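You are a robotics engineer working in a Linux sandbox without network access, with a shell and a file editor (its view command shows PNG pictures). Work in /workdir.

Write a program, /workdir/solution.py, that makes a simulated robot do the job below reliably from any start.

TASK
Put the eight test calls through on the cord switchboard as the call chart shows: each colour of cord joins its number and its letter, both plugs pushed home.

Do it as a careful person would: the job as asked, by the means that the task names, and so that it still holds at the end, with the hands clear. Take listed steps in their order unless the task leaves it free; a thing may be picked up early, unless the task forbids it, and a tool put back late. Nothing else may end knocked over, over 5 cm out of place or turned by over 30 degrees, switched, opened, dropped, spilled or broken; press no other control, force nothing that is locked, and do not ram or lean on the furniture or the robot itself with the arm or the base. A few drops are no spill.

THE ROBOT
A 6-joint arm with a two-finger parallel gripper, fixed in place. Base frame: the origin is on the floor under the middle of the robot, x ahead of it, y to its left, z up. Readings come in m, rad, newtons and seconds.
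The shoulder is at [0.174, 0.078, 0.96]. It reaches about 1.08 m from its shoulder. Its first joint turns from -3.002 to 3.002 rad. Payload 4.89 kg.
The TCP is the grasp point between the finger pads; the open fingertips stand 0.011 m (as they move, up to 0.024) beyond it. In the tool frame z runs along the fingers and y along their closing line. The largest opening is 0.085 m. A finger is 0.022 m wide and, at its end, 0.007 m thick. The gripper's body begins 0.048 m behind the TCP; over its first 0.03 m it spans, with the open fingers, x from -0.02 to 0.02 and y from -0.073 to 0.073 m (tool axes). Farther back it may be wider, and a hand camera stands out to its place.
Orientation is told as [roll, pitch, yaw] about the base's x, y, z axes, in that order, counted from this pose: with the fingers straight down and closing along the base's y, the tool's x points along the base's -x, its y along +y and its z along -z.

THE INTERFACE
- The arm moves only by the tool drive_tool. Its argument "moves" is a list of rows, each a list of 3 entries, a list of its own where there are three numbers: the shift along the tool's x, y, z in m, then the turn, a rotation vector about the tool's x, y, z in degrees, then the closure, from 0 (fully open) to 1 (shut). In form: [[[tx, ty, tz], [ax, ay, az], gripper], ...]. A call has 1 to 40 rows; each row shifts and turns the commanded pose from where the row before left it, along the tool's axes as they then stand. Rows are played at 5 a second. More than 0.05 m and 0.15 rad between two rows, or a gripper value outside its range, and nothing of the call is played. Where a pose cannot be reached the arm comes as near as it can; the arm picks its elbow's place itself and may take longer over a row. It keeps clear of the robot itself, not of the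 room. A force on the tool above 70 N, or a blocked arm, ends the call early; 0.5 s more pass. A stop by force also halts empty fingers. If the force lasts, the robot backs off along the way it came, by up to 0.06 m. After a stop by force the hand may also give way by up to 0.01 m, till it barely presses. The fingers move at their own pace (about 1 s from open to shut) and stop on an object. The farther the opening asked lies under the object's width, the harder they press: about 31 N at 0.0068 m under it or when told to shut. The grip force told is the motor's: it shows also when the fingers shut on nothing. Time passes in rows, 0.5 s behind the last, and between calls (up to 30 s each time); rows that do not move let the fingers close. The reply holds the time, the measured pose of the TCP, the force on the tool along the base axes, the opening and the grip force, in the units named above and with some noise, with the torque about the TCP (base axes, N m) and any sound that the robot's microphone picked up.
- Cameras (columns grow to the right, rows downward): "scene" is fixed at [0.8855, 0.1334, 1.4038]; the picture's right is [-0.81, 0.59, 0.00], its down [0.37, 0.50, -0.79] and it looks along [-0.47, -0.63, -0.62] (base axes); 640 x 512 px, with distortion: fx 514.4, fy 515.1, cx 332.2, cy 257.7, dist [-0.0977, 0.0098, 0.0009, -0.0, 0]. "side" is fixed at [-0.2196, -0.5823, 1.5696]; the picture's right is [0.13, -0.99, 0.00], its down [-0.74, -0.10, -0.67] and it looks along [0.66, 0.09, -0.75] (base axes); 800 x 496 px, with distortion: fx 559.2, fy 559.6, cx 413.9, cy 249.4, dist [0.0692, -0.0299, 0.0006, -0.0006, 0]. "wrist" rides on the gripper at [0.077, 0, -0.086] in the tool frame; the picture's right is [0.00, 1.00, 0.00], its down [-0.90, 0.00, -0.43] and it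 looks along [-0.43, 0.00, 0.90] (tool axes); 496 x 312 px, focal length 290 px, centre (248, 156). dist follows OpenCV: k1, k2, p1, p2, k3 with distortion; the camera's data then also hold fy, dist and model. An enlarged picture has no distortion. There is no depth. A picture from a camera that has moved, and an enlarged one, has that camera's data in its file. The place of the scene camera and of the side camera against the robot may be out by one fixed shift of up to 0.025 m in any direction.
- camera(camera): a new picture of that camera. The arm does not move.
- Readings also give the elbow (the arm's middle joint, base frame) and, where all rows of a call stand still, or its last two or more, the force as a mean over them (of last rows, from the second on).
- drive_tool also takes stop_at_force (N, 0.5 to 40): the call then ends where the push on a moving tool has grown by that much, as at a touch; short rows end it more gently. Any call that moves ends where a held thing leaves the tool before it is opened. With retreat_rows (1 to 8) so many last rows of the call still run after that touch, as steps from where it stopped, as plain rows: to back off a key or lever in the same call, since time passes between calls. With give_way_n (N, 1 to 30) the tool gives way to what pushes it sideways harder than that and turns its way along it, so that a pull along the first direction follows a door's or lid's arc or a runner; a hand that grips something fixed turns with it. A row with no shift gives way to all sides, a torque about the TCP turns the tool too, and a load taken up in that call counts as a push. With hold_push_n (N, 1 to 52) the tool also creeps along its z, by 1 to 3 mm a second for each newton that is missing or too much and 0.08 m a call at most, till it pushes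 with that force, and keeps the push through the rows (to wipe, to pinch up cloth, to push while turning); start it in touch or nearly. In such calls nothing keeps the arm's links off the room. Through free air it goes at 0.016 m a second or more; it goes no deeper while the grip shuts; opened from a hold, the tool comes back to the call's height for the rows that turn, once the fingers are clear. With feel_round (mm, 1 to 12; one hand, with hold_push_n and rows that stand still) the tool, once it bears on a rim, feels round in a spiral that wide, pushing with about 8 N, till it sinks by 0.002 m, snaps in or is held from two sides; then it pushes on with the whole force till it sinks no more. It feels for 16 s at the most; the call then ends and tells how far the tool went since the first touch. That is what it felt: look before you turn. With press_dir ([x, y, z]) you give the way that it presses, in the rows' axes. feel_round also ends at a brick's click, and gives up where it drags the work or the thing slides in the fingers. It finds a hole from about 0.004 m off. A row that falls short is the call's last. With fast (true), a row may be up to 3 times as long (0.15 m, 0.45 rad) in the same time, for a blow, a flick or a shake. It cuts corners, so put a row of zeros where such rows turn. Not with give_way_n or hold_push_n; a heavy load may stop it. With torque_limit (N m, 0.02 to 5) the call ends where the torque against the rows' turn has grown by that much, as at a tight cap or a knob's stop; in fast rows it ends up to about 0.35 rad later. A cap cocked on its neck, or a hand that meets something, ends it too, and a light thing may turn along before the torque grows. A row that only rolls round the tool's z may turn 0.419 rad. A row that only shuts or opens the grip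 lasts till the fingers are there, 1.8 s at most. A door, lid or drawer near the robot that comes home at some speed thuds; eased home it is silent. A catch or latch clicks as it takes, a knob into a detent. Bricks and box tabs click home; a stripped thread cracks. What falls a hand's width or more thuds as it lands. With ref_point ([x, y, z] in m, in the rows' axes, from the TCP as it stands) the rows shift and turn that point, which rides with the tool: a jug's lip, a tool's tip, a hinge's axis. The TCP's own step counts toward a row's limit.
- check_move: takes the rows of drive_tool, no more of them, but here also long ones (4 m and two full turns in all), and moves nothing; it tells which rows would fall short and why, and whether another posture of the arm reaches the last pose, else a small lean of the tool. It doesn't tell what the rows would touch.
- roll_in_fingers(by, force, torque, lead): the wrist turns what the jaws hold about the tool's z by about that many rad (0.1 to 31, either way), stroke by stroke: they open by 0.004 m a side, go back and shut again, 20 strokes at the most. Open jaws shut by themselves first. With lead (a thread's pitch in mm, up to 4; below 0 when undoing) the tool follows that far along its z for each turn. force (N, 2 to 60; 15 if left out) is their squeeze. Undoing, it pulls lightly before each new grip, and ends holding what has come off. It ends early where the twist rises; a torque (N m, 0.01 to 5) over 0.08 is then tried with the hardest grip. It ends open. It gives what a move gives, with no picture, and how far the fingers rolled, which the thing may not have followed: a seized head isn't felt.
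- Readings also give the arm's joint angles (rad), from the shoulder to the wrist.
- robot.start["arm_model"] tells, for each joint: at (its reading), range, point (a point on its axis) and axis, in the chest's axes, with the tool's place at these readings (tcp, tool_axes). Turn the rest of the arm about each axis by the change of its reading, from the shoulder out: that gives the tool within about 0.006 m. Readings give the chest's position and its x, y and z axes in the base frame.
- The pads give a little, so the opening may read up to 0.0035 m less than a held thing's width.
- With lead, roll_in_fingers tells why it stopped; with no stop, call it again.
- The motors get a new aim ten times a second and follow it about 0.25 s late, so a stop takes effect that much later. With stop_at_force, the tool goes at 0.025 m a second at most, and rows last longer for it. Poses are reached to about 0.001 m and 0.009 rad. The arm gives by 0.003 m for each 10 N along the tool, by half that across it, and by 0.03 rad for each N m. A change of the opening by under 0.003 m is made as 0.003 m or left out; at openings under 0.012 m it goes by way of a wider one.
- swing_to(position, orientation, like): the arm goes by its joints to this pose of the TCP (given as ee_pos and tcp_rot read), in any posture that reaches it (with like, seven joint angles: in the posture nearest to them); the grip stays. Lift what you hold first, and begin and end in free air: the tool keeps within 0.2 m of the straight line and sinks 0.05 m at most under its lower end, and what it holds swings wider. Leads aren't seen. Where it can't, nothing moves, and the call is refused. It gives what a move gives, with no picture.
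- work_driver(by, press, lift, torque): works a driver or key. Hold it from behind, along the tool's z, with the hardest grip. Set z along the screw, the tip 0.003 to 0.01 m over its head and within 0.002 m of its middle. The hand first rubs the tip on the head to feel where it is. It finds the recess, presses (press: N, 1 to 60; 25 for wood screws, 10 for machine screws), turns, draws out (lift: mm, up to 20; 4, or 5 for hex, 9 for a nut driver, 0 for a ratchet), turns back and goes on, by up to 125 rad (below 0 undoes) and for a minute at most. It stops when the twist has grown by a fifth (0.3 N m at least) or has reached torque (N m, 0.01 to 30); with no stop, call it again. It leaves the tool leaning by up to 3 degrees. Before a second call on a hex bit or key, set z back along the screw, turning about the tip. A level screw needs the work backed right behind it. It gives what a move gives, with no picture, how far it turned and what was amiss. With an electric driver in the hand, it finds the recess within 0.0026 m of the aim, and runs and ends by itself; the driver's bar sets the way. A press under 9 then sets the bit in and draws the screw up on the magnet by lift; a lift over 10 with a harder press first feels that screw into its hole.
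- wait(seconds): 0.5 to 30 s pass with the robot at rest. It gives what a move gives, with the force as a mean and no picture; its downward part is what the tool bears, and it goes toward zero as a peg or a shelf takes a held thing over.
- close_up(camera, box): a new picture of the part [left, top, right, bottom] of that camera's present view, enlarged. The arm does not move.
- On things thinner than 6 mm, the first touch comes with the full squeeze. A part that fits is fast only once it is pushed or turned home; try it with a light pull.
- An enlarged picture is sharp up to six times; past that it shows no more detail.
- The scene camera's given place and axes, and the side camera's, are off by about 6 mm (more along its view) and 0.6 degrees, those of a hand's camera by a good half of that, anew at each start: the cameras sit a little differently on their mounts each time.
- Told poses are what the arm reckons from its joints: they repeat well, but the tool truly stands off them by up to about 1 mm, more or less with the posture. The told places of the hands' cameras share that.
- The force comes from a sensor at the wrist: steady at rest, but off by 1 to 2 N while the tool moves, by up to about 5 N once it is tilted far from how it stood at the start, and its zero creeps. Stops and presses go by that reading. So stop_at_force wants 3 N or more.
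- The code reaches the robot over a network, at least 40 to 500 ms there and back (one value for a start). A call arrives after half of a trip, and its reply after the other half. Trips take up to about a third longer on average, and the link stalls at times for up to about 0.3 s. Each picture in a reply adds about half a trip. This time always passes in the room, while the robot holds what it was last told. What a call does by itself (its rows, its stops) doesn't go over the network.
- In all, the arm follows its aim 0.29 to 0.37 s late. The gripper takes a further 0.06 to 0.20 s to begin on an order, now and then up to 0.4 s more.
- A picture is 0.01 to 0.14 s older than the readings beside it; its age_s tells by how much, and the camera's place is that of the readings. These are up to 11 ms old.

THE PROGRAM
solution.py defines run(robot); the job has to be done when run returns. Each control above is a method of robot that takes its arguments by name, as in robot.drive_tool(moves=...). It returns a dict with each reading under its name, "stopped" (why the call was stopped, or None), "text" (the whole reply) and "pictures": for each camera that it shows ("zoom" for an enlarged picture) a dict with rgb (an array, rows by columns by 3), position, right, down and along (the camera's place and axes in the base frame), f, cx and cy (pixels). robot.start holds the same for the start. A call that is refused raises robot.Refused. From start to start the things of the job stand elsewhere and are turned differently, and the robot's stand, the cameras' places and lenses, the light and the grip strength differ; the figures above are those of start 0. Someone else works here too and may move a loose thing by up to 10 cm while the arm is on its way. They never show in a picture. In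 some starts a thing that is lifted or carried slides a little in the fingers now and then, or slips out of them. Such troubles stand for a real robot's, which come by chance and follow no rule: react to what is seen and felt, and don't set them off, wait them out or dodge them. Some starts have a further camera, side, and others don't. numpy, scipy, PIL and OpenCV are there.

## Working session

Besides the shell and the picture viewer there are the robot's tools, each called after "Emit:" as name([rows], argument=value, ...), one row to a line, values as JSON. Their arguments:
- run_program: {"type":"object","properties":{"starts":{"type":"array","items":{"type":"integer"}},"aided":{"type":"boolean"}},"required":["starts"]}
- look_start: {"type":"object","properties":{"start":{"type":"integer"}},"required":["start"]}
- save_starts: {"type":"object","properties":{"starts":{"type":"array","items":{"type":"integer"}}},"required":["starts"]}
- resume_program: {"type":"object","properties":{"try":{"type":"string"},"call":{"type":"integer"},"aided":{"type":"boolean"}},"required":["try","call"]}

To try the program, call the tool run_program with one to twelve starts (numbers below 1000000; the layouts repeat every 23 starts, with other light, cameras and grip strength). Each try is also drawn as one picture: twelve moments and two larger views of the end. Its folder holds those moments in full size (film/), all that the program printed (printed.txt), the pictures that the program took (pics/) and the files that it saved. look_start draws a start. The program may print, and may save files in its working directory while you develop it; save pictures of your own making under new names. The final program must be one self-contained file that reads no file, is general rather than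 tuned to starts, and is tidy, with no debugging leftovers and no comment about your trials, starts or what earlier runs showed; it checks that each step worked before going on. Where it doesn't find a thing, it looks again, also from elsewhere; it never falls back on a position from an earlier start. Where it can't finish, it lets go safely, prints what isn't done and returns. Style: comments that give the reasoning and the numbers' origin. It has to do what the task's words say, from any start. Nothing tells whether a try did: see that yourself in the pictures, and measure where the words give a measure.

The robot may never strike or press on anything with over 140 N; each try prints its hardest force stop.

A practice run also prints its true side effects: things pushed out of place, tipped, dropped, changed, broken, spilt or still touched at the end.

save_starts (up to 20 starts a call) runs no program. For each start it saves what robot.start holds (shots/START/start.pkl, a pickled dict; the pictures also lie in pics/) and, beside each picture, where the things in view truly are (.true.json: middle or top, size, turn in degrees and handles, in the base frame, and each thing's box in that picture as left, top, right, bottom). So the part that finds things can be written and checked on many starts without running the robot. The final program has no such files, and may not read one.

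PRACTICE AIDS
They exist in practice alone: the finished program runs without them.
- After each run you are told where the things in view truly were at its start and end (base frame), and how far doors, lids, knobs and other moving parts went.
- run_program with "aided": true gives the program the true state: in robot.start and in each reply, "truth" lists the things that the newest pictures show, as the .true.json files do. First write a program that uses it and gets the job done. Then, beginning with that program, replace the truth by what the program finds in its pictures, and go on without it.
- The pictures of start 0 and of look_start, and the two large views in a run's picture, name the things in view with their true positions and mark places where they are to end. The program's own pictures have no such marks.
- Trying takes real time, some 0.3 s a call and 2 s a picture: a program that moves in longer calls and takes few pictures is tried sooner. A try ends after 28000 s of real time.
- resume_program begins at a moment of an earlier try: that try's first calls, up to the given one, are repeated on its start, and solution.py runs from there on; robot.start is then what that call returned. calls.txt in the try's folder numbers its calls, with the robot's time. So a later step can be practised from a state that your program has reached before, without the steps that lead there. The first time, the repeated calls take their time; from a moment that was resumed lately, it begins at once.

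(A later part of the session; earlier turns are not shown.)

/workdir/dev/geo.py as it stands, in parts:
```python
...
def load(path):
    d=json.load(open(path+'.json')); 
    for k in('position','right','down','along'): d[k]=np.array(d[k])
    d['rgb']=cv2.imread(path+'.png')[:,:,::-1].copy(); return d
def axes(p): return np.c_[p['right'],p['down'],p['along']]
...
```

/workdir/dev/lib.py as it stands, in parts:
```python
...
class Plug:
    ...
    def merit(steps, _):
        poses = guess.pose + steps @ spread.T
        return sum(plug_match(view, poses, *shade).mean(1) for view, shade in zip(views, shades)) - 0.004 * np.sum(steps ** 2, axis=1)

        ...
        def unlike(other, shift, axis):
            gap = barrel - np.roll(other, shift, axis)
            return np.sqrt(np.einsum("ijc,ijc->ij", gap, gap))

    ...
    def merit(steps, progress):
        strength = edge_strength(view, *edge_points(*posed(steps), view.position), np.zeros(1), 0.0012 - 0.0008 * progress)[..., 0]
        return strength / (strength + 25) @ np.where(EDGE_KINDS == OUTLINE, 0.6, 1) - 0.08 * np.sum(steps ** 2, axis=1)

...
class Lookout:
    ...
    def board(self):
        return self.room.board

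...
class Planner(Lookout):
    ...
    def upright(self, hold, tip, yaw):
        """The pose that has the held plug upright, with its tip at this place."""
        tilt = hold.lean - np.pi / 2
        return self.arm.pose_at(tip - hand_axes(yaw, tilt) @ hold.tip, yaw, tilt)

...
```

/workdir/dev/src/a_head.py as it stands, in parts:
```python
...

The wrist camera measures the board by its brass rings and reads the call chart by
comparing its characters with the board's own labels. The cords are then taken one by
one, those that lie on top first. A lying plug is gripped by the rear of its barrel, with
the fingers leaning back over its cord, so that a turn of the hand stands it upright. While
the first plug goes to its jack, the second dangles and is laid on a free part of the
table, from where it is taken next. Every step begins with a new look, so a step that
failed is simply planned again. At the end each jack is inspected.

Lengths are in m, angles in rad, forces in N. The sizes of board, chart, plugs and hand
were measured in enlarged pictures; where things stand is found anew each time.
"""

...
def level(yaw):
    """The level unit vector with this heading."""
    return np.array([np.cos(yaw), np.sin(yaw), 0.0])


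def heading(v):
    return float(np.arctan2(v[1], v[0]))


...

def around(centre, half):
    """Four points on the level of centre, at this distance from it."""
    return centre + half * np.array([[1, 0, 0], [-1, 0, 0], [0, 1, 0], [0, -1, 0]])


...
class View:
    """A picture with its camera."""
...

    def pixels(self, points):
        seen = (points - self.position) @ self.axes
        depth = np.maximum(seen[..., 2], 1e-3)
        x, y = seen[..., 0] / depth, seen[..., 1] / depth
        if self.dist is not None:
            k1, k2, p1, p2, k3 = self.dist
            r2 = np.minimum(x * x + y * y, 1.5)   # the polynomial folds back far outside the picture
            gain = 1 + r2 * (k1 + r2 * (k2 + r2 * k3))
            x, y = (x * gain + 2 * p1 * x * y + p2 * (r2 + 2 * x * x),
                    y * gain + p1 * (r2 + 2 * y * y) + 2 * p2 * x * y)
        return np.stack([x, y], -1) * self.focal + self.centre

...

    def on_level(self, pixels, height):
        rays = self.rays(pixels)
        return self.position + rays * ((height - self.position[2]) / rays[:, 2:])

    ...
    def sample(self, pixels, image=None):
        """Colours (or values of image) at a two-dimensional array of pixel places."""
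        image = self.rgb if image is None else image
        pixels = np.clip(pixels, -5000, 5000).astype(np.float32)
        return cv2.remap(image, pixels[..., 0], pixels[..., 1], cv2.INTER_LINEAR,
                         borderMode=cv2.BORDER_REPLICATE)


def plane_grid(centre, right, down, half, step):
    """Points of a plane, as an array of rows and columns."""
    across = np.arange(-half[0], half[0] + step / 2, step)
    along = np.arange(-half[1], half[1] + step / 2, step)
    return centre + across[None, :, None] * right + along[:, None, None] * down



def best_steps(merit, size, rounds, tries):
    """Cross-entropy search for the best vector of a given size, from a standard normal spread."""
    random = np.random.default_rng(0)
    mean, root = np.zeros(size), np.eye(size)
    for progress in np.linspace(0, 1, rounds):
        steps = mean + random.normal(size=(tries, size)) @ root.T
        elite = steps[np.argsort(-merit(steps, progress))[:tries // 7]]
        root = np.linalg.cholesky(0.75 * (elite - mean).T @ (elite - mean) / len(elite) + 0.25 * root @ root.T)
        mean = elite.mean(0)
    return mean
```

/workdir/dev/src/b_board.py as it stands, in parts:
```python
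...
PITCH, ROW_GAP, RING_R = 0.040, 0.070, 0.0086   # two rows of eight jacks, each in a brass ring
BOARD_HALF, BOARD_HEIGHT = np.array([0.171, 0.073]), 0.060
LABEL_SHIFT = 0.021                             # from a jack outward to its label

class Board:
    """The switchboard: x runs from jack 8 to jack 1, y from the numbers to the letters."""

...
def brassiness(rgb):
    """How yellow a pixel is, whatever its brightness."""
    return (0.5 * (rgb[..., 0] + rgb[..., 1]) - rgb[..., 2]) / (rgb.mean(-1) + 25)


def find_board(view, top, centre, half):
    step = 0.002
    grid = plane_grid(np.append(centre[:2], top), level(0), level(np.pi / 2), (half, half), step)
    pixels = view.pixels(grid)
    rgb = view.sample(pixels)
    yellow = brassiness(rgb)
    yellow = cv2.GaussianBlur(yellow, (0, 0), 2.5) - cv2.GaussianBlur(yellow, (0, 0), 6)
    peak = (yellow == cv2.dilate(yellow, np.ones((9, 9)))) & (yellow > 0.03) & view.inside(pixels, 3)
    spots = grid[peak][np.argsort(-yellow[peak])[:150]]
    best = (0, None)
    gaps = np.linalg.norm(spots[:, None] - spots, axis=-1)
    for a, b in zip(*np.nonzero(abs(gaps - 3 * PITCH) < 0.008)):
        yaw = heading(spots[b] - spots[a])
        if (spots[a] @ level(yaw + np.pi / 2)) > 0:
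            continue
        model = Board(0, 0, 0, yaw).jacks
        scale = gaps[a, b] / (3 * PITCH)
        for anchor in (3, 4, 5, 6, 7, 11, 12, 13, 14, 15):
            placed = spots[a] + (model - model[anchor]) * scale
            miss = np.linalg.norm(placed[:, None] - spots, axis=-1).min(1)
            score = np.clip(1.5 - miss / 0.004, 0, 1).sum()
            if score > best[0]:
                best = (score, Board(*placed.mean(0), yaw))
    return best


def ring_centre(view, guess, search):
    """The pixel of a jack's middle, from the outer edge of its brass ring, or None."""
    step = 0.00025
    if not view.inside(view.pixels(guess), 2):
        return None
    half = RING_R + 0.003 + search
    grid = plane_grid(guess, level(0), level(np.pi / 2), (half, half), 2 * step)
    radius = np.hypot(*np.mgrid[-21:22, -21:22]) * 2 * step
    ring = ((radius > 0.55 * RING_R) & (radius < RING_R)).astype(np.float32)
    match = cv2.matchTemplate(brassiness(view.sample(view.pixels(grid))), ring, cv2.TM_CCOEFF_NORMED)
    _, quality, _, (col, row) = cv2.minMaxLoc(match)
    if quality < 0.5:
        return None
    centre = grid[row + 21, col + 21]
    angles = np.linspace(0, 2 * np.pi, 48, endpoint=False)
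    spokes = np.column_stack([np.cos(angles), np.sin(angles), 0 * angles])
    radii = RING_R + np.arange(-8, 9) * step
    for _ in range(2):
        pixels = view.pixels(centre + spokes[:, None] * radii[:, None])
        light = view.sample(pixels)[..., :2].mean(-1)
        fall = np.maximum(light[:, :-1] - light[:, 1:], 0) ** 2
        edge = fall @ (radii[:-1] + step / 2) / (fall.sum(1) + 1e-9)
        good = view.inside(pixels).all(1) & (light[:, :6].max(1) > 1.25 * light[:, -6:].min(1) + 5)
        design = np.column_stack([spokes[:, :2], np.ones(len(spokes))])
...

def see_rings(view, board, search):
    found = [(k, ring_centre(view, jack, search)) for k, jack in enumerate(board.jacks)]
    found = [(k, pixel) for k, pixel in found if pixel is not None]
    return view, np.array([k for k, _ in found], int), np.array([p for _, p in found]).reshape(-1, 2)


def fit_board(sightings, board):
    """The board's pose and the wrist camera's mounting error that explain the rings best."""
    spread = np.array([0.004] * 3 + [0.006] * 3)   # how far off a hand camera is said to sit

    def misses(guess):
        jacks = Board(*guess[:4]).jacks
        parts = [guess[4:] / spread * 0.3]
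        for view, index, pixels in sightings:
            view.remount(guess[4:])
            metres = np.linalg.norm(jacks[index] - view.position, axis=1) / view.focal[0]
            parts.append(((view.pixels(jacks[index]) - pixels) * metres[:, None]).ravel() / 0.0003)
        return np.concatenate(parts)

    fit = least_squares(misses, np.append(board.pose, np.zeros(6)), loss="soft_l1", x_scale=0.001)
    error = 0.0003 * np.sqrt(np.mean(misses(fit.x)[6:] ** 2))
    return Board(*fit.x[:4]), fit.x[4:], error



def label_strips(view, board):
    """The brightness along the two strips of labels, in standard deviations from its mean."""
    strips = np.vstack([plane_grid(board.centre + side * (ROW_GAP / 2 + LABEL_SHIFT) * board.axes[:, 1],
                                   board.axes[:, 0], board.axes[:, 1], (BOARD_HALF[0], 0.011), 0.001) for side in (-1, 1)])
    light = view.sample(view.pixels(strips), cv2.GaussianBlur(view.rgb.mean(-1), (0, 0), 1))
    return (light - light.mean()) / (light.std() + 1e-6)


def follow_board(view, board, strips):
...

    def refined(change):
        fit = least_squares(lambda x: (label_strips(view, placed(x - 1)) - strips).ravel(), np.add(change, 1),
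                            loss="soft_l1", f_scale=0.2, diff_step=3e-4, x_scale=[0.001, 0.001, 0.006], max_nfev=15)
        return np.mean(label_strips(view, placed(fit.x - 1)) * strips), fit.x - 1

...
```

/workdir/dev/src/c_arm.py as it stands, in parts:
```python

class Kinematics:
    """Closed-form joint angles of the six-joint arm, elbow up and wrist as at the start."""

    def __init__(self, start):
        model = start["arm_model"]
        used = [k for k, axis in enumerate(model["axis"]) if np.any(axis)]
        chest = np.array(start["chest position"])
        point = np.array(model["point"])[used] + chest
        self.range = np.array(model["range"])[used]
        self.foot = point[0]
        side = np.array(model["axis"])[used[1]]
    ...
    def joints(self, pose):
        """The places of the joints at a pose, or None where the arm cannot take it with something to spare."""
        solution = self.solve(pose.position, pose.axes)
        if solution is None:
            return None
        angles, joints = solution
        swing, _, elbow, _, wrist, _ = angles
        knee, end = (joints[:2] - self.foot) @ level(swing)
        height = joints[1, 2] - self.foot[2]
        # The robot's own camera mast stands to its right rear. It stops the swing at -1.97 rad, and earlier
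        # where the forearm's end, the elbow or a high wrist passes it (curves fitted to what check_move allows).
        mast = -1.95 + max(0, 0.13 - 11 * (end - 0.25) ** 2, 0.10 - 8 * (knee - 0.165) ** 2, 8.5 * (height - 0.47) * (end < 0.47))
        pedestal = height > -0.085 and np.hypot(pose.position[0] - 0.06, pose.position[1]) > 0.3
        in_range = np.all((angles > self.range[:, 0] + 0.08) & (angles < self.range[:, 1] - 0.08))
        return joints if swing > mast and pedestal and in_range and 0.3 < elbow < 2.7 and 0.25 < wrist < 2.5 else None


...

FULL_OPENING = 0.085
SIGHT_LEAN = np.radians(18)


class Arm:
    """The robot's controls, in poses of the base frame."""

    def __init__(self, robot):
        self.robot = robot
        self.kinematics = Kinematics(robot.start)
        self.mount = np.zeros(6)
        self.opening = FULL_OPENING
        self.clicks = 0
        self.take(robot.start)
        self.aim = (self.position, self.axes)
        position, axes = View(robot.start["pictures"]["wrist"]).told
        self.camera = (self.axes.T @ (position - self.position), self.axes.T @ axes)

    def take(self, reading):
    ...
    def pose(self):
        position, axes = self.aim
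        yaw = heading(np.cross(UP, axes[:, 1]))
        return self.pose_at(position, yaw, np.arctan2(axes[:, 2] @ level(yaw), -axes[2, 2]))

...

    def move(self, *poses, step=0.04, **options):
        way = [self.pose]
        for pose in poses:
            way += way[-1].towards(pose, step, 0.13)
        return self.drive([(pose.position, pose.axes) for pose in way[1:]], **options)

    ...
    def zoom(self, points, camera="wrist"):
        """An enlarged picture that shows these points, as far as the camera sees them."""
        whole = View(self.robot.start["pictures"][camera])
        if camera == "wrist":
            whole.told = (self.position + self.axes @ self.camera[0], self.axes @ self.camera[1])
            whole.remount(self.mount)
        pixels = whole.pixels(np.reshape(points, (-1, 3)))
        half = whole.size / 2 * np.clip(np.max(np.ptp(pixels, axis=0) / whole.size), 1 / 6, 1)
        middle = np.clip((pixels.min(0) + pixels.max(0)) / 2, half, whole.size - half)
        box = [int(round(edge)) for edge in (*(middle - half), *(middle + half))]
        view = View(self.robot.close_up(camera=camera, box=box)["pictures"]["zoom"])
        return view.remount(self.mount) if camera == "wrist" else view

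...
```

```bash
cd /workdir/dev && cat src/i_job.py
```

```text
# ---------------------------------------------------------------- handling

HANG = 0.34        # with one plug's tip this high, the other just dangles clear of the table
LOOP = 0.23        # no loop of a seated cord reaches further from its jacks
SNAG = 13          # N; a cord's own pull is under 1 N, but the reading drifts by up to 7 N as the hand turns
PULL = 24          # N; a plug comes out at 15 to 18 N, and the board itself begins to lift at about 30 N
TURN = 4           # after so many failures with one cord the others get their turn
PATIENCE = 24      # and after so many it is given up
PROUD, NO_PLUG = 0.0016, -0.007   # a touch reads within 1 mm of zero on a plug that is home; a cord is 4 mm thick
# Where to try for the jack, ahead and aside in mm, and with what force. Its mouth takes a pin from 2.5 mm off,
# though it may need over 7 N to guide it in; the plug begins to slide in the pads at 17 N.
TAPS = ((0, 0, 7), (0, 0, 13), (-3, 0, 13), (3, 0, 13), (0, 3, 13), (0, -3, 13), (-6, 0, 13), (6, 0, 13))


class Job(Planner):
    """Makes the moves and checks each."""

    def __init__(self, robot):
        super().__init__(robot)
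        self.undo = None        # how to get rid of the plug in the fingers, should its step fail
        self.proud = {}         # jack: how far its plug stands out

    def among_cords(self):
        """Whether the loop of a seated cord could have caught on the hand."""
        return any(np.linalg.norm(self.board.jack(jack) - self.arm.position) < LOOP for jack in self.room.seated)

    def carry(self, *poses, hanging_free=False):
        """Move the held plug; by feel, if its cord could catch on a seated one and drag the board."""
        width, by_feel = self.arm.width, self.room.seated and not hanging_free
        if not self.follow(*poses, step=0.02, **({"stop_at_force": SNAG} if by_feel else {})):
            raise Setback("the plug left the fingers or its cord was caught")
        if self.arm.width < width - 0.002:
            raise Setback("the plug slid out of the pads")

    def lift(self, height):
        self.carry(*self.way_up(height)[1:])

    def withdraw(self, back=0.0):
        """Draw the empty hand back along its fingers, so that a cord slips out from between them, and up, by feel.

        A loop that has caught on a finger drops off when the hand follows its pull with the fingers down."""
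        arm = self.arm
        for _ in range(6):
            if not self.among_cords():
                return
            force, behind = arm.force, self.room.in_reach(arm.pose.shifted(-back * arm.pose.axes[:, 2]))
            if self.follow(*self.way_up(LOOP + BOARD_HEIGHT, behind), stop_at_force=SNAG):
                return
            back, pull = 0, heading(arm.force - force) + self.random.normal(0, 0.3)
            self.log("SNAG", self.board.local(arm.position), self.board.axes.T @ (arm.force - force))
            self.film(arm.position, 0.12)
            slack = Pose(arm.position + 0.08 * level(pull), arm.pose.yaw + self.random.normal(0, 0.4), 0)
            self.follow(self.room.aloft(slack, 0.16), stop_at_force=SNAG)

    def pick(self, grasp, opening):
        """Take hold of a plug after a last look at it, and tell how it then sits in the fingers."""
        arm, plug = self.arm, grasp.plug
        arm.opening = max(opening, NARROW)
        self.travel(self.before(self.grasp_pose(grasp)))
        arm.settle(arm.pose)
        seen = fit_plug([arm.zoom(plug.at(np.array([-0.015, 0.085])))], plug, on_a_level(0.0025, 0.05))
        self.log("pregrasp", (seen.middle - plug.middle) * 1000, "%.1f q %.2f" % (np.degrees(seen.yaw - plug.yaw), seen.quality))
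        if seen.quality < 0.35:
            raise Setback("the plug is no longer where it was")
        if opening < NARROW:
            arm.grip(opening)
        # A grip that is too wide by a cord's thickness has caught one that lies under the plug: try above it.
        for raised in (0, 0.0032):
            grasp = Grasp(seen, grasp.lean, self.room.floor(seen.middle) + raised, grasp.skew, grasp.by_sleeve)
            pose = self.grasp_pose(grasp)
            arm.move(pose.shifted(0.016 * UP), step=0.02)
            arm.move(pose, step=0.004, stop_at_force=8)
            if arm.position[2] > pose.position[2] + 0.003:
                self.log("  high", (arm.position - pose.position) * 1000)
                arm.move(self.before(pose))
                raise Setback("the fingers came down on something")
            width = arm.grip(0)
            self.log("grip", width, arm.reading["gripper_force"])
            if grasp.widths[0] < width < grasp.widths[1]:
                self.undo = lambda: self.lay_down(pose)
                return grasp.hold
            arm.grip(opening)
            arm.move(self.before(pose))
            if not 0 < width - grasp.widths[1] < 0.005:
                break
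        raise Setback("the fingers did not close on the plug alone")

    def lay_down(self, pose, near=0.1):
        """Take the held plug to where the hand has this pose, and open. Unless that is near, it is lifted for the way."""
        arm, start = self.arm, np.append(self.arm.position[:2], pose.position[2])
        if np.linalg.norm(start - pose.position) > near:
            height = 0.15 if self.room.distance(np.linspace(start, pose.position, 10)).min() < 0.03 else 0.06
            self.lift(height)
            self.carry(self.room.aloft(pose, height))
        arm.move(self.before(pose), pose.shifted(0.001 * UP), step=0.005, stop_at_force=SNAG)
        arm.grip(NARROW)
        self.undo = None
        arm.move(self.before(arm.pose), step=0.02)
        self.withdraw()

    def let_go(self):
        """Put away what is still in the fingers, and open them."""
        if self.undo and self.arm.width > 0.002:
            with suppress(Setback):
                self.undo()
        self.undo = None
        self.arm.grip(WIDE)
        self.withdraw()

    def gauge(self, planned, hold, jack, yaw):
        """The hold as a picture now shows it, and that picture. A plug may have slid or nodded on the way."""
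        arm = self.arm
        tail, tip = arm.position + (hold.grip + np.outer([-0.017, GRIP + 0.015], hold.axis)) @ arm.axes.T
        view = arm.zoom(np.vstack([tail, around(tip, 0.012)]))
        surest = 0.65
        for guess, looseness in ((hold, 1), (planned, 1), (planned, 2)):
            share, grip, axis = see_held(view, arm.position + arm.axes @ guess.grip, arm.axes @ guess.axis, arm.axes[:, 1], looseness)
            self.shares.append(round(share, 2))  # dev
            if share - 0.05 * (looseness - 1) > surest:
                surest, hold = share, Hold((grip - arm.position) @ arm.axes, axis @ arm.axes, hold.lean)
            if surest > 0.75:
                break
        # The hand makes up for a nod of over 3 degrees if it has the room.
        nodded = Hold(hold.grip, hold.axis, np.arctan2(hold.axis[2], hold.axis[0]))
        self.log_gauge(planned, hold, jack)  # dev
        return nodded if abs(nodded.lean - hold.lean) > 0.05 and self.fits_at(nodded, jack, yaw) else hold, view

    def shake_off(self, hold, jack, yaw):
        """Circle the pin just over the jack, so that no other cord is pinched under the barrel.

        A springy loop that the barrel has carried down slips off it, and a lying one is pushed away.
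        At 0.018 m from the jack the barrel still leaves a cord's thickness to its neighbours."""
        centre = self.upright(hold, self.board.jack(jack) + 0.003 * UP, yaw)
        start = self.random.uniform(0, 2 * np.pi)
        way = [next((pose for part in (1, 0.7, 0.4) for pose in [centre.shifted(part * 0.018 * min(turns, 1) * level(start + 2 * np.pi * turns))]
                     if self.room.clearance(pose, HELD) > 0.002), centre) for turns in np.linspace(0, 2, 32)]
        self.arm.move(centre.shifted(0.012 * UP), step=0.02)
        done = self.arm.move(*way, centre, step=0.01, stop_at_force=7)
        if not done: self.log("  SHAKE stopped", self.board.axes.T @ (self.arm.position - centre.position) * 1000, self.arm.force)  # dev

    def enter(self, planned, jack, yaw):
        """Get the pin into the jack; return the pose at which its tip is level with the board."""
        arm, hole = self.arm, self.board.jack(jack)
        # The first look is in free air, for lower down other cords may hide the plug.
        hold, _ = self.gauge(planned, planned, jack, yaw)
        if self.room.seated:
            self.shake_off(hold, jack, yaw)
        for ahead, aside, force in TAPS:
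            arm.settle(self.upright(hold, hole + 0.015 * UP, yaw))
            if arm.width < HELD - 0.003:
                raise Setback("the plug slid out of the pads")
            hold, view = self.gauge(planned, hold, jack, yaw)
            # The ring in the same picture takes out the errors that both share; a grazing view of it is useless.
            ring = ring_centre(view, hole, 0.005) if unit(view.position - hole)[2] > 0.35 else None
            if ring is not None:
                hole = view.on_level(ring, self.board.top)[0]
            mouth = self.upright(hold, hole + 0.001 * (ahead * level(yaw) + aside * level(yaw + np.pi / 2)), yaw)
            # Once the tip is in, bringing the fingers over the hole straightens a slanting plug.
            lined = mouth.shifted(GRIP * (mouth.axes @ hold.axis) * [1, 1, 0])
            arm.move(mouth.shifted(0.006 * UP), mouth.shifted(-0.004 * UP), lined.shifted(-0.012 * UP), step=0.0025, stop_at_force=force)
            sunk = mouth.position[2] - arm.position[2]
            self.log("enter" if sunk > 0.006 else "MISS", round(sunk * 1000, 1), "ring", None if ring is None else (self.board.axes.T @ (hole - self.board.jack(jack)) * 1000)[:2])
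            if sunk > 0.006:
                return lined
            arm.move(arm.pose.shifted(0.01 * UP), step=0.01)
        arm.move(arm.pose.shifted(0.06 * UP))
        raise Setback("the pin does not find the jack")

    def seat(self, hold, colour, jack, yaw):
        arm = self.arm
        mouth = self.enter(hold, jack, yaw)
        clicks = arm.clicks
        # The pads slide down the barrel at about 20 N, so the push aims well beyond home.
        arm.move(mouth.shifted(-(PIN_LENGTH + 0.016) * UP), step=0.005, stop_at_force=35)
        self.log("push", round((mouth.position[2] - arm.position[2]) * 1000, 1), round(arm.force[2]), arm.reading.get("heard"), "lean %.0f" % np.degrees(hold.lean))
        arm.move(mouth.shifted((arm.position[2] - mouth.position[2]) * UP))
        arm.grip(RELEASED)
        self.undo = None
        self.room.seated[jack] = colour
        self.press_home(jack, latched=arm.clicks > clicks)
        if jack not in self.room.seated:
            raise Setback("the plug did not stay in its jack")

    def press_home(self, jack, latched=False):
        """Feel with the open hand, which is at this jack, whether its plug is home, stands proud or is not there.

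        The fingertips go on the barrel's rear, round the cord. They press hard on a plug that has not clicked or stands proud.
        A click alone is no proof, for a plug also latches with another cord squashed under its barrel."""
        arm, here = self.arm, self.arm.pose
        rear = self.board.jack(jack) + (BARREL_END - PIN_LENGTH) * UP
        home = Pose(rear - here.axes @ (PAD_CORNER * [-1, 1, 1]), here.yaw, here.tilt)

        def push(force):
            arm.settle(home.shifted(0.016 * UP))
            arm.grip(0.0085)
            # The arm gives by 1 mm for each 2 N, so it has to aim that much deeper.
            arm.move(home.shifted(-(0.008 + force / 2000) * UP), step=0.003, stop_at_force=force)
            height = arm.position[2] - home.position[2]
            self.log("PRESS" if force > 20 else "  touch", jack, self.board.axes.T @ (arm.position - home.position) * 1000, arm.reading.get("heard"), arm.width)
            arm.move(home.shifted(height * UP))
            arm.grip(RELEASED)
            return height

        high = push(5)
        for _ in range(3):
            if high < NO_PLUG or latched and high < PROUD:
                break
            pressed, high, latched = push(40), push(5), True
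        self.withdraw(0.09)
        self.proud.pop(jack, None)
        if high < NO_PLUG:
            del self.room.seated[jack]
        # A cord that lies on the barrel's rear feels like one under it, but gives way fully to the hard press. A look decides.
        elif high >= PROUD and (pressed > 0.0005 or self.not_shown_home([jack])):
            self.proud[jack] = high

    def return_to(self, jack):
        """Bring the open hand to the plug that stands in this jack, and tell how it would grasp it there."""
        leans = self.lean_costs(jack) or {BEST_LEAN: 0}
        lean = min(leans, key=leans.get)
        middle = self.board.jack(jack) + (self.proud.get(jack, 0) + BARREL_MIDDLE - PIN_LENGTH) * UP
        yaw = self.seat_yaw(self.usual_hold(lean), jack) or self.front
        grasp = Grasp(Plug([*middle, yaw, np.pi / 2], self.room.seated[jack]), lean, self.board.top)
        pose = self.grasp_pose(grasp).shifted(0.02 * UP)
        self.arm.opening = RELEASED
        self.travel(self.room.in_reach(pose.shifted(-0.06 * pose.axes[:, 2])), 0.25)
        self.arm.move(pose, step=0.02)
        return grasp

    def reseat(self, jack):
        """Draw a plug out and seat it anew. That frees a pinched cord, and gives a loose far plug a new place."""
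        arm, grasp = self.arm, self.return_to(jack)
        colour, pose = grasp.plug.colour, self.grasp_pose(grasp)

        def put_back():
            self.carry(pose.shifted(min(0.11, arm.position[2] - pose.position[2]) * UP))
            self.seat(grasp.hold, colour, jack, grasp.yaw)

        arm.move(pose, step=0.005, stop_at_force=8)
        if abs(arm.grip(0) - HELD) < 0.001 and arm.move(pose.shifted(0.06 * UP), step=0.005, stop_at_force=PULL):
            others, self.undo = self.open_jacks(colour), put_back
            del self.room.seated[jack]
            self.proud.pop(jack, None)
            if others:
                self.plug_in(grasp, grasp.hold, jack, self.landing(colour, jack, *others)[1])
            else:
                put_back()
        else:
            self.log("  reseat", arm.width, arm.force, (arm.position - pose.position) * 1000)
            arm.move(pose, step=0.005, stop_at_force=8)
            arm.grip(RELEASED)
            self.press_home(jack)

    def trail(self, grasp, hold, jack, yaw, landing):
        """Take a cord's first plug to its jack by such a way that the other, which dangles, is laid down at landing."""
        def over(point, height):
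            return self.upright(hold, np.append(point[:2], self.board.table + height), yaw)

        # The cord leaves the upright plug on the side away from the hand and hangs down 0.03 m from it.
        source, start, hole = grasp.plug.at(0.08), landing.tip + 0.03 * level(yaw), self.board.jack(jack)
        self.lift(LOOP + BOARD_HEIGHT)
        self.carry(over(source, HANG))
        # Where the dangling plug passes the board, it has to clear that and the loops on it.
        passes = self.room.distance(np.linspace(np.append(source[:2], start[2]), start, 20)).min() < 0.04
        self.carry(*[over(source, HANG + 0.17), over(start, HANG + 0.17)] * bool(passes), over(start, HANG), hanging_free=True)
        self.arm.rest(1.5)
        # Sinking while it moves off lays the far plug down with its tail to the jack. The lower, the less it is dragged.
        height = 0.14 if self.room.seated else 0.10
        self.carry(over(start, 0.28), over(0.75 * start + 0.25 * hole, 0.19), over(0.3 * start + 0.7 * hole, height), over(hole, height))

    def plug_in(self, grasp, hold, jack, landing):
        """Bring the held plug to its jack and seat it. A landing is given if its cord's other plug is loose."""
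        colour, yaw = grasp.plug.colour, self.seat_yaw(hold, jack) or self.seat_yaw(grasp.hold, jack) or self.front
        if landing:
            self.trail(grasp, hold, jack, yaw, landing)
            self.loose = [plug for plug in self.loose if plug.colour != colour] + [landing]
            # On the way back to where it lay, the plug would now drag the other one over the board.
            self.undo = lambda: self.lay_down(self.parking(Grasp(Plug(landing.pose, colour), grasp.lean, self.board.table), jack)[0])
        else:
            self.lift(0.22)
            self.carry(self.upright(hold, self.board.jack(jack) + 0.13 * UP, yaw))
        self.seat(hold, colour, jack, yaw)
        self.note(self.loose)

    def fetch(self, grasp, opening, jack):
        """Lay a plug that cannot be taken straight to its jack where it can be."""
        pose, laid = self.parking(grasp, jack)
        self.log("fetch to", self.board.local(laid.tip)[:2], round(np.degrees(wrap(laid.yaw - self.board.yaw))))
        self.pick(grasp, opening)
        self.lay_down(pose, near=0)
        self.loose = [plug for plug in self.loose if plug is not grasp.plug] + [laid]

    def step(self, colour):
        """Bring this colour's call one step further; tell whether one more plug was seated."""
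        proud, seated = ([jack for jack in self.calls[colour] if jack in kind] for kind in (self.proud, self.room.seated))
        # A cord whose second plug has failed for two turns is begun afresh.
        if proud or seated and (self.failures[colour] + 1) % (2 * TURN) == 0:
            self.reseat((proud or seated)[0])
            return False
        known = sorted((plug.middle for plug in self.loose if plug.colour == colour), key=lambda spot: self.board.local(spot)[1])
        if known and np.linalg.norm(known[0] - known[-1]) > 0.1:
            known = [known[self.failures[colour] % 2]]
        plugs = self.locate(colour, np.mean(known, axis=0)) if known else []
        self.log("located", colour, [(self.board.local(p.tip)[:2].round(3).tolist(), round(np.degrees(wrap(p.yaw - self.board.yaw))), round(np.degrees(p.dip))) for p in plugs])
        if not plugs:
            self.survey()
            raise Setback(f"no loose {colour} plug in sight")
        plugs.sort(key=lambda plug: self.board.local(plug.middle)[1])
        jacks = self.open_jacks(colour)
        plans = [(1, None, jacks[0])]
        if len(jacks) == 2:
            # Either jack may be served first. The letters' row is the easier for the second plug, hence the bonus.
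            plans = [(merit * bonus, landing, first) for first, second, bonus in ((*jacks, 1.08), (*jacks[::-1], 1))
                     for merit, landing in [self.landing(colour, first, second)]]
            plans.sort(key=lambda plan: -plan[0])
            self.log("plans", [(p[2], round(p[0], 2), self.board.local(p[1].tip)[:2].round(2).tolist()) for p in plans])
        for merit, landing, jack in plans:
            direct = self.direct_grasp(plugs, jack) if merit >= 0.75 * plans[0][0] else None
            if direct:
                self.log("direct", jack, np.degrees([direct[0].lean, direct[0].skew]), direct[1])
                self.plug_in(direct[0], self.pick(*direct), jack, landing)
                return True
        other = self.any_grasp(plugs[::-1])
        if other:
            self.log("fetch", np.degrees([other[0].lean, other[0].skew]), other[1], "SLEEVE" * other[0].by_sleeve)
            self.fetch(*other, plans[0][2])
        elif seated:
            self.log("REHANG", colour)
            self.reseat(seated[0])
        else:
            raise Setback(f"no way to take hold of a {colour} plug")
        return False

    def undone(self):
        return [colour for colour, jacks in self.calls.items() if self.open_jacks(colour) or self.proud.keys() & jacks]

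    def connect(self):
        """Work until every call is through or given up, and the inspection finds nothing more to do."""
        colour, inspected = None, False
        for _ in range(2 * len(JACKS) + len(self.calls) * PATIENCE):
            pending = [name for name in self.undone() if self.failures[name] < PATIENCE]
            if inspected and not pending:
                return
            seated = inspected = False
            try:
                self.check_furniture()
                if not pending:
                    for jack in self.not_shown_home(self.room.seated.keys() - self.proud.keys()):
                        self.return_to(jack)
                        self.press_home(jack)
                    inspected = True
                    continue
                if colour not in pending:
                    self.survey()
                    colour = min(pending, key=self.urgency)
                seated = self.step(colour)
            except (Setback, self.arm.robot.Refused, np.linalg.LinAlgError) as setback:
                self.log("SETBACK", colour, setback)
                self.film(self.board.centre, 0.45)
                self.let_go()
            self.failures[colour] = 0 if seated else self.failures[colour] + 1
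            if not seated and self.failures[colour] % TURN == 0:
                colour = None

    def prepare(self):
        """Find board and chart and read the calls; tell whether that worked in one of three goes."""
        for _ in range(3):
            try:
                self.sight_board()
                self.measure_board()
                self.read_calls()
                return True
            except Setback as setback:
                print(f"Looking again: {setback}.")
        return False


def run(robot):
    job = Job(robot)
    if not job.prepare():
        print("Not done: no call is put through, as the switchboard or its chart could not be made out.")
        return
    job.connect()
    job.let_go()
    with suppress(Setback):
        job.travel(job.room.aloft(job.arm.pose, CRUISE))
    undone = [f"{colour} {'-'.join(job.calls[colour])}" for colour in job.undone()]
    print(f"Not done: {', '.join(undone)}." if undone else "All eight calls are put through.")
```

```bash
cd /workdir && ls | head -30; cat dev/tr.sh; ls -d */035_* | head -3; df -h /workdir | tail -1; grep -h " touch " */035_*/log.txt | python3 -c "
import sys,re
v=[]
for l in sys.stdin:
    m=re.search(r'touch (\S) \[(.*?)\]',l)
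    if m: v.append(float(m.group(2).split(',')[2]))
import numpy as np
v=np.array(v); print(len(v)); print(np.histogram(v,[-20,-2,-1,-.75,-.5,-.25,0,.25,.5,.75,1,1.6,3,20]))
"; which flake8 pyflakes pycodestyle pylint ruff black; python3 -m pyflakes --version; python3 --version; python3 -c "import numpy; print(numpy.__version__, issubclass(numpy.linalg.LinAlgError, ValueError))"
```

```text
dev
pics
runs
shots
solution.py
start0
#!/bin/bash
# trouble lines with context
for r in "$@"; do echo "== $r"; grep -v "raise\|pregrasp" /workdir/runs/$r/log.txt | grep -B${B:-3} -A${A:-0} "SETBACK\|call \|TAP" | cut -c1-165; done
runs/035_start32
runs/035_start40
runs/035_start41
/dev/vda        252G  2.4G   79G   3% /
206
(array([ 0,  0,  0, 19, 34, 70, 52, 21,  2,  1,  0,  1,  6]), array([-20.  ,  -2.  ,  -1.  ,  -0.75,  -0.5 ,  -0.25,   0.  ,   0.25,
         0.5 ,   0.75,   1.  ,   1.6 ,   3.  ,  20.  ]))
Python 3.13.15
2.3.5 Truewhich: no flake8 in (/usr/local/sbin:/usr/local/bin:/usr/sbin:/usr/bin:/sbin:/bin)
which: no pyflakes in (/usr/local/sbin:/usr/local/bin:/usr/sbin:/usr/bin:/sbin:/bin)
which: no pycodestyle in (/usr/local/sbin:/usr/local/bin:/usr/sbin:/usr/bin:/sbin:/bin)
which: no pylint in (/usr/local/sbin:/usr/local/bin:/usr/sbin:/usr/bin:/sbin:/bin)
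which: no ruff in (/usr/local/sbin:/usr/local/bin:/usr/sbin:/usr/bin:/sbin:/bin)
which: no black in (/usr/local/sbin:/usr/local/bin:/usr/sbin:/usr/bin:/sbin:/bin)
python3.13: No module named pyflakes
```

```bash
cd /workdir/dev && rm -rf src_035 && cp -r src src_035 && cat > final.py <<'EOF'
#!/usr/bin/env python3
"""strip dev lines: final.py srcdir out"""
import sys,glob,re
txt=''.join(open(f).read() for f in sorted(glob.glob(sys.argv[1]+'/[a-y]_*.py')))
out=[l for l in txt.split('\n') if not (l.strip().startswith(('self.log(','self.film(')) or l.rstrip().endswith('# dev'))]
open(sys.argv[2],'w').write('\n'.join(out).rstrip('\n')+'\n')
EOF
python3 final.py src_035 /tmp/old.py; wc /tmp/old.py; awk 'length>120' /tmp/old.py | wc -l; for f in src/*.py; do echo "== $f"; grep -n -v '^\s*self\.\(log\|film\)(\|# dev$' $f | awk -F: '{l=$0; sub(/^[0-9]+:/,"",l); if (length(l)>120) printf "%s ", $1}'; echo; done; cat ../start0/pics/000_wrist.json; python3 -c "
import pickle
s=pickle.load(open('/workdir/shots/0/start.pkl','rb')); print(s['arm_model'])"
```

```text
 1835 12172 98571 /tmp/old.py
52
== src/a_head.py

== src/b_board.py
121 
== src/c_arm.py
54 
== src/d_plug.py
85 96 98 107 145 167 168 193 224 226 236 256 270 271 274 320 331 338 
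== src/e_chart.py
80 
== src/f_room.py
21 69 111 
== src/g_lookout.py
95 148 
== src/h_plan.py
41 52 60 68 69 92 95 98 102 115 136 144 147 160 
== src/i_job.py
91 119 137 162 189 215 267 269 271 280 297 302 
{"position": [0.3499, -0.3008, 1.1146], "right": [0.0001, 1.0, 0.0004], "down": [0.9018, -0.0002, 0.4322], "along": [0.4322, 0.0003, -0.9018], "f": 290.0, "cx": 248.0, "cy": 156.0, "age_s": 0.044}{'at': [-0.97337, -0.0459, 0.0, 1.91236, 1.8675, 1.57045, -0.97354], 'range': [[-2.96706, 2.96706], [-1.65806, 1.95477], [0.0, 0.0], [0.03491, 2.86234], [-1.15192, 4.76475], [-2.96706, 2.96706], [-3.05433, 3.05433]], 'point': [[0.06, 0.0, 0.0], [0.1741, 0.0776, 0.0], [0.1741, 0.0776, 0.0], [0.0548, 0.02, 0.4246], [0.2658, -0.29, 0.3103], [0.3708, -0.2185, 0.3103], [0.4271, -0.3013, 0.2104]], 'axis': [[0.0, 0.0, 1.0], [0.8267, 0.5626, 0.0], [0.0, 0.0, 0.0], [0.8267, 0.5626, 0.0], [-0.8267, -0.5626, 0.0], [-0.5626, 0.8267, -0.001], [0.0009, -0.0006, -1.0]], 'slides': [False, False, False, False, False, False, False], 'tcp': [0.4273, -0.3013, 0.0684], 'tool_axes': [[-1.0, -0.0003, -0.0009], [-0.0003, 1.0, -0.0006], [0.0009, -0.0006, -1.0]]}
```

```bash
cd /workdir/dev && cat > ed.py <<'EOF'
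def edit(path, pairs):
    s=open(path).read()
    for old,new in pairs:
        assert s.count(old)==1,(path,s.count(old),old)
        s=s.replace(old,new)
    open(path,'w').write(s)
EOF
cat > tidy1.py <<'EOF'
from ed import edit
edit('src/a_head.py',[
('''The wrist camera measures the board by its brass rings and reads the call chart by
comparing its characters with the board's own labels. The cords are then taken one by
one, those that lie on top first. A lying plug is gripped by the rear of its barrel, with
the fingers leaning back over its cord, so that a turn of the hand stands it upright. While
the first plug goes to its jack, the second dangles and is laid on a free part of the
table, from where it is taken next. Every step begins with a new look, so a step that
failed is simply planned again. At the end each jack is inspected.

Lengths are in m, angles in rad, forces in N. The sizes of board, chart, plugs and hand
were measured in enlarged pictures; where things stand is found anew each time.
''','''The wrist camera measures the board by its brass rings and reads the call chart by comparing its characters with the
board's own labels. The cords are then taken one by one, those that lie on top first. A lying plug is gripped by the
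rear of its barrel, with the fingers leaning back over its cord, so that a turn of the hand stands it upright. While the
first plug goes to its jack, the second dangles and is laid on a free part of the table, from where it is taken next.
Each plug is pushed in, and a touch on its rear then tells whether it is home. Every step begins with a new look, so
a step that failed is simply planned again. At the end each jack is inspected.

Lengths are in m, angles in rad, forces in N. The sizes of board, chart, plugs and hand are the objects' own, as
enlarged pictures give them; where things stand, and which call goes where, is found anew each time.
'''),
('''def around(centre, half):
''','''def unlike(first, second):
    """How far apart two arrays of colours are."""
    gap = first - second
    return np.sqrt(np.einsum("...c,...c->...", gap, gap))


def around(centre, half):
'''),
('''    def pixels(self, points):
''','''    def pixels(self, points):
        """Where points of the base frame show in the picture (OpenCV's lens model)."""
'''),
('''    def on_level(self, pixels, height):
''','''    def on_level(self, pixels, height):
        """The points at this height that the pixels show."""
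'''),
('''along[:, None, None] * down



def best_steps''','''along[:, None, None] * down


def best_steps'''),
('''        elite = steps[np.argsort(-merit(steps, progress))[:tries // 7]]
''','''        elite = steps[np.argsort(-merit(steps, progress))[:tries // 7]]
        # A quarter of the old spread is kept, so that the search does not close in too early.
'''),
])
s=open('src/a_head.py').read().replace('rounds, tries):','rounds, samples):').replace('size=(tries, size)','size=(samples, size)').replace('[:tries // 7]','[:samples // 7]')
open('src/a_head.py','w').write(s)

edit('src/b_board.py',[
('''to its label

class Board''','''to its label


class Board'''),
('''def find_board(view, top, centre, half):
    step = 0.002
''','''def find_board(view, top, centre, half):
    """(rings found, board): the pattern of the jacks laid on the most yellow spots at this height near centre."""
    step = 0.002
'''),
('''    rgb = view.sample(pixels)
    yellow = brassiness(rgb)
    yellow = cv2.Gaussian''','''    yellow = brassiness(view.sample(pixels))
    # The difference of two blurs brings out spots of a ring's size, which is four steps in radius.
    yellow = cv2.Gaussian'''),
('''    for a, b in zip(*np.nonzero(abs(gaps - 3 * PITCH) < 0.008)):
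        yaw = heading(spots[b] - spots[a])
        if (spots[a] @ level(yaw + np.pi / 2)) > 0:
''','''    # Any two spots about three pitches apart may be in one row. The slack allows for a wrong height.
    for a, b in zip(*np.nonzero(abs(gaps - 3 * PITCH) < 0.008)):
        yaw = heading(spots[b] - spots[a])
        if spots[a] @ level(yaw + np.pi / 2) > 0:   # the pattern is the same both ways round; the board faces its user
'''),
('''    half = RING_R + 0.003 + search
''','''    # A ring-shaped template finds it roughly, up to search away from the guess.
    half = RING_R + 0.003 + search
'''),
('''    angles = np.linspace(0, 2 * np.pi, 48, endpoint=False)
''','''    # A circle is then fitted to where the light falls off along 48 spokes. A cord or the pin may hide a third of them.
    angles = np.linspace(0, 2 * np.pi, 48, endpoint=False)
'''),
('''def see_rings(view, board, search):
''','''def see_rings(view, board, search):
    """A sighting: the picture, the numbers of the jacks that it shows, and their pixels."""
'''),
('''    spread = np.array([0.004] * 3 + [0.006] * 3)   # how far off a hand camera is said to sit
''','''    spread = np.array([0.004] * 3 + [0.006] * 3)   # how far off a hand camera is said to sit
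    noise = 0.0003                                 # a third of a pixel at the usual distance
'''),
('''metres[:, None]).ravel() / 0.0003)''','''metres[:, None]).ravel() / noise)'''),
('''    error = 0.0003 * np.sqrt''','''    error = noise * np.sqrt'''),
('''fit.x[4:], error



def label_strips''','''fit.x[4:], error


def label_strips'''),
('''    strips = np.vstack([plane_grid(board.centre + side * (ROW_GAP / 2 + LABEL_SHIFT) * board.axes[:, 1],
                                   board.axes[:, 0], board.axes[:, 1], (BOARD_HALF[0], 0.011), 0.001) for side in (-1, 1)])
''','''    strips = np.vstack([plane_grid(board.centre + side * (ROW_GAP / 2 + LABEL_SHIFT) * board.axes[:, 1],
                                   board.axes[:, 0], board.axes[:, 1], (BOARD_HALF[0], 0.011), 0.001)
                        for side in (-1, 1)])
'''),
('''    def refined(change):
''','''    def refined(change):
        # The unknowns are offset by 1, as the solver's difference steps are relative to them.
'''),
])

edit('src/c_arm.py',[
('''
class Kinematics:
''','''

# ---------------------------------------------------------------- the arm

FULL_OPENING = 0.085
SIGHT_LEAN = np.radians(18)   # the wrist camera looks 25 degrees off the fingers; at 18 they are out of the way


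class Kinematics:
'''),
('''        # The robot's own camera mast stands to its right rear. It stops the swing at -1.97 rad, and earlier
        # where the forearm's end, the elbow or a high wrist passes it (curves fitted to what check_move allows).
        mast = -1.95 + max(0, 0.13 - 11 * (end - 0.25) ** 2, 0.10 - 8 * (knee - 0.165) ** 2, 8.5 * (height - 0.47) * (end < 0.47))
        pedestal = height > -0.085 and np.hypot(pose.position[0] - 0.06, pose.position[1]) > 0.3
        in_range = np.all((angles > self.range[:, 0] + 0.08) & (angles < self.range[:, 1] - 0.08))
        return joints if swing > mast and pedestal and in_range and 0.3 < elbow < 2.7 and 0.25 < wrist < 2.5 else None
''','''        # The robot's own camera mast stands to its right rear. It stops the swing at -1.97 rad, and earlier where the
        # forearm's end, the elbow or a high wrist passes it. These bounds and the pedestal's are check_move's.
        off_mast = swing > -1.95 + max(0, 0.13 - 11 * (end - 0.25) ** 2, 0.10 - 8 * (knee - 0.165) ** 2,
                                       8.5 * (height - 0.47) * (end < 0.47))
        off_pedestal = height > -0.085 and np.hypot(*(pose.position - self.foot)[:2]) > 0.3
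        in_range = np.all((angles > self.range[:, 0] + 0.08) & (angles < self.range[:, 1] - 0.08))
        supple = 0.3 < elbow < 2.7 and 0.25 < wrist < 2.5   # neither stretched out nor folded up
        return joints if off_mast and off_pedestal and in_range and supple else None
'''),
('''FULL_OPENING = 0.085
SIGHT_LEAN = np.radians(18)


class Arm''','''class Arm'''),
('''        self.mount = np.zeros(6)
        self.opening = FULL_OPENING
        self.clicks = 0
        self.take(robot.start)
        self.aim = (self.position, self.axes)
''','''        self.mount = np.zeros(6)                # the wrist camera's error (see View.remount)
        self.opening = FULL_OPENING             # what the next rows ask of the fingers
        self.clicks = 0                         # how often a plug has been heard to latch
        self.take(robot.start)
        self.aim = (self.position, self.axes)   # the commanded pose, from which rows count
'''),
('''    def move(self, *poses, step=0.04, **options):
''','''    def move(self, *poses, step=0.04, **options):
        """Go through these poses on straight lines, in rows that keep under the limits of 0.05 m and 0.15 rad."""
'''),
('''        half = whole.size / 2 * np.clip(np.max(np.ptp(pixels, axis=0) / whole.size), 1 / 6, 1)
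''','''        half = whole.size / 2 * np.clip(np.max(np.ptp(pixels, axis=0) / whole.size), 1 / 6, 1)   # sharp up to six times
'''),
])
EOF
python3 tidy1.py && python3 - <<'EOF'
import pickle,glob,numpy as np
for f in sorted(glob.glob('/workdir/shots/*/start.pkl'))[:26]:
    s=pickle.load(open(f,'rb')); print(f.split('/')[-2], np.round(np.array(s['arm_model']['point'][0])+s['chest position'],4), list(s['pictures']), end=' | ')
EOF
```

```text
0 [6.000e-02 2.000e-04 9.601e-01] ['scene', 'wrist', 'side'] | 1 [6.0e-02 1.0e-04 9.6e-01] ['scene', 'wrist', 'side'] | 10 [0.06 0.   0.96] ['scene', 'wrist', 'side'] | 11 [0.0601 0.     0.9601] ['scene', 'wrist', 'side'] | 12 [ 5.990e-02 -2.000e-04  9.602e-01] ['scene', 'wrist', 'side'] | 13 [5.990e-02 1.000e-04 9.601e-01] ['scene', 'wrist', 'side'] | 14 [0.06 0.   0.96] ['scene', 'wrist', 'side'] | 15 [6.010e-02 2.000e-04 9.599e-01] ['scene', 'wrist', 'side'] | 16 [ 6.010e-02 -2.000e-04  9.601e-01] ['scene', 'wrist', 'side'] | 17 [0.0599 0.     0.9599] ['scene', 'wrist', 'side'] | 18 [ 5.990e-02 -1.000e-04  9.601e-01] ['scene', 'wrist', 'side'] | 19 [0.06   0.     0.9599] ['scene', 'wrist', 'side'] | 2 [0.06 0.   0.96] ['scene', 'wrist', 'side'] | 20 [6.01e-02 1.00e-04 9.60e-01] ['scene', 'wrist', 'side'] | 21 [ 6.000e-02 -3.000e-04  9.601e-01] ['scene', 'wrist', 'side'] | 22 [0.0601 0.     0.9601] ['scene', 'wrist', 'side'] | 23 [ 5.99e-02 -1.00e-04  9.60e-01] ['scene', 'wrist', 'side'] | 24 [0.06   0.     0.9598] ['scene', 'wrist', 'side'] | 25 [0.0601 0.     0.96  ] ['scene', 'wrist', 'side'] | 3 [0.0599 0.     0.9601] ['scene', 'wrist', 'side'] | 4 [ 5.990e-02 -1.000e-04  9.599e-01] ['scene', 'wrist', 'side'] | 5 [0.06   0.     0.9599] ['scene', 'wrist', 'side'] | 6 [0.06 0.   0.96] ['scene', 'wrist', 'side'] | 7 [ 5.99e-02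 -1.00e-04  9.60e-01] ['scene', 'wrist', 'side'] | 8 [ 6.0e-02 -1.0e-04  9.6e-01] ['scene', 'wrist', 'side'] | 9 [0.0599 0.     0.96  ] ['scene', 'wrist', 'side'] | 
```

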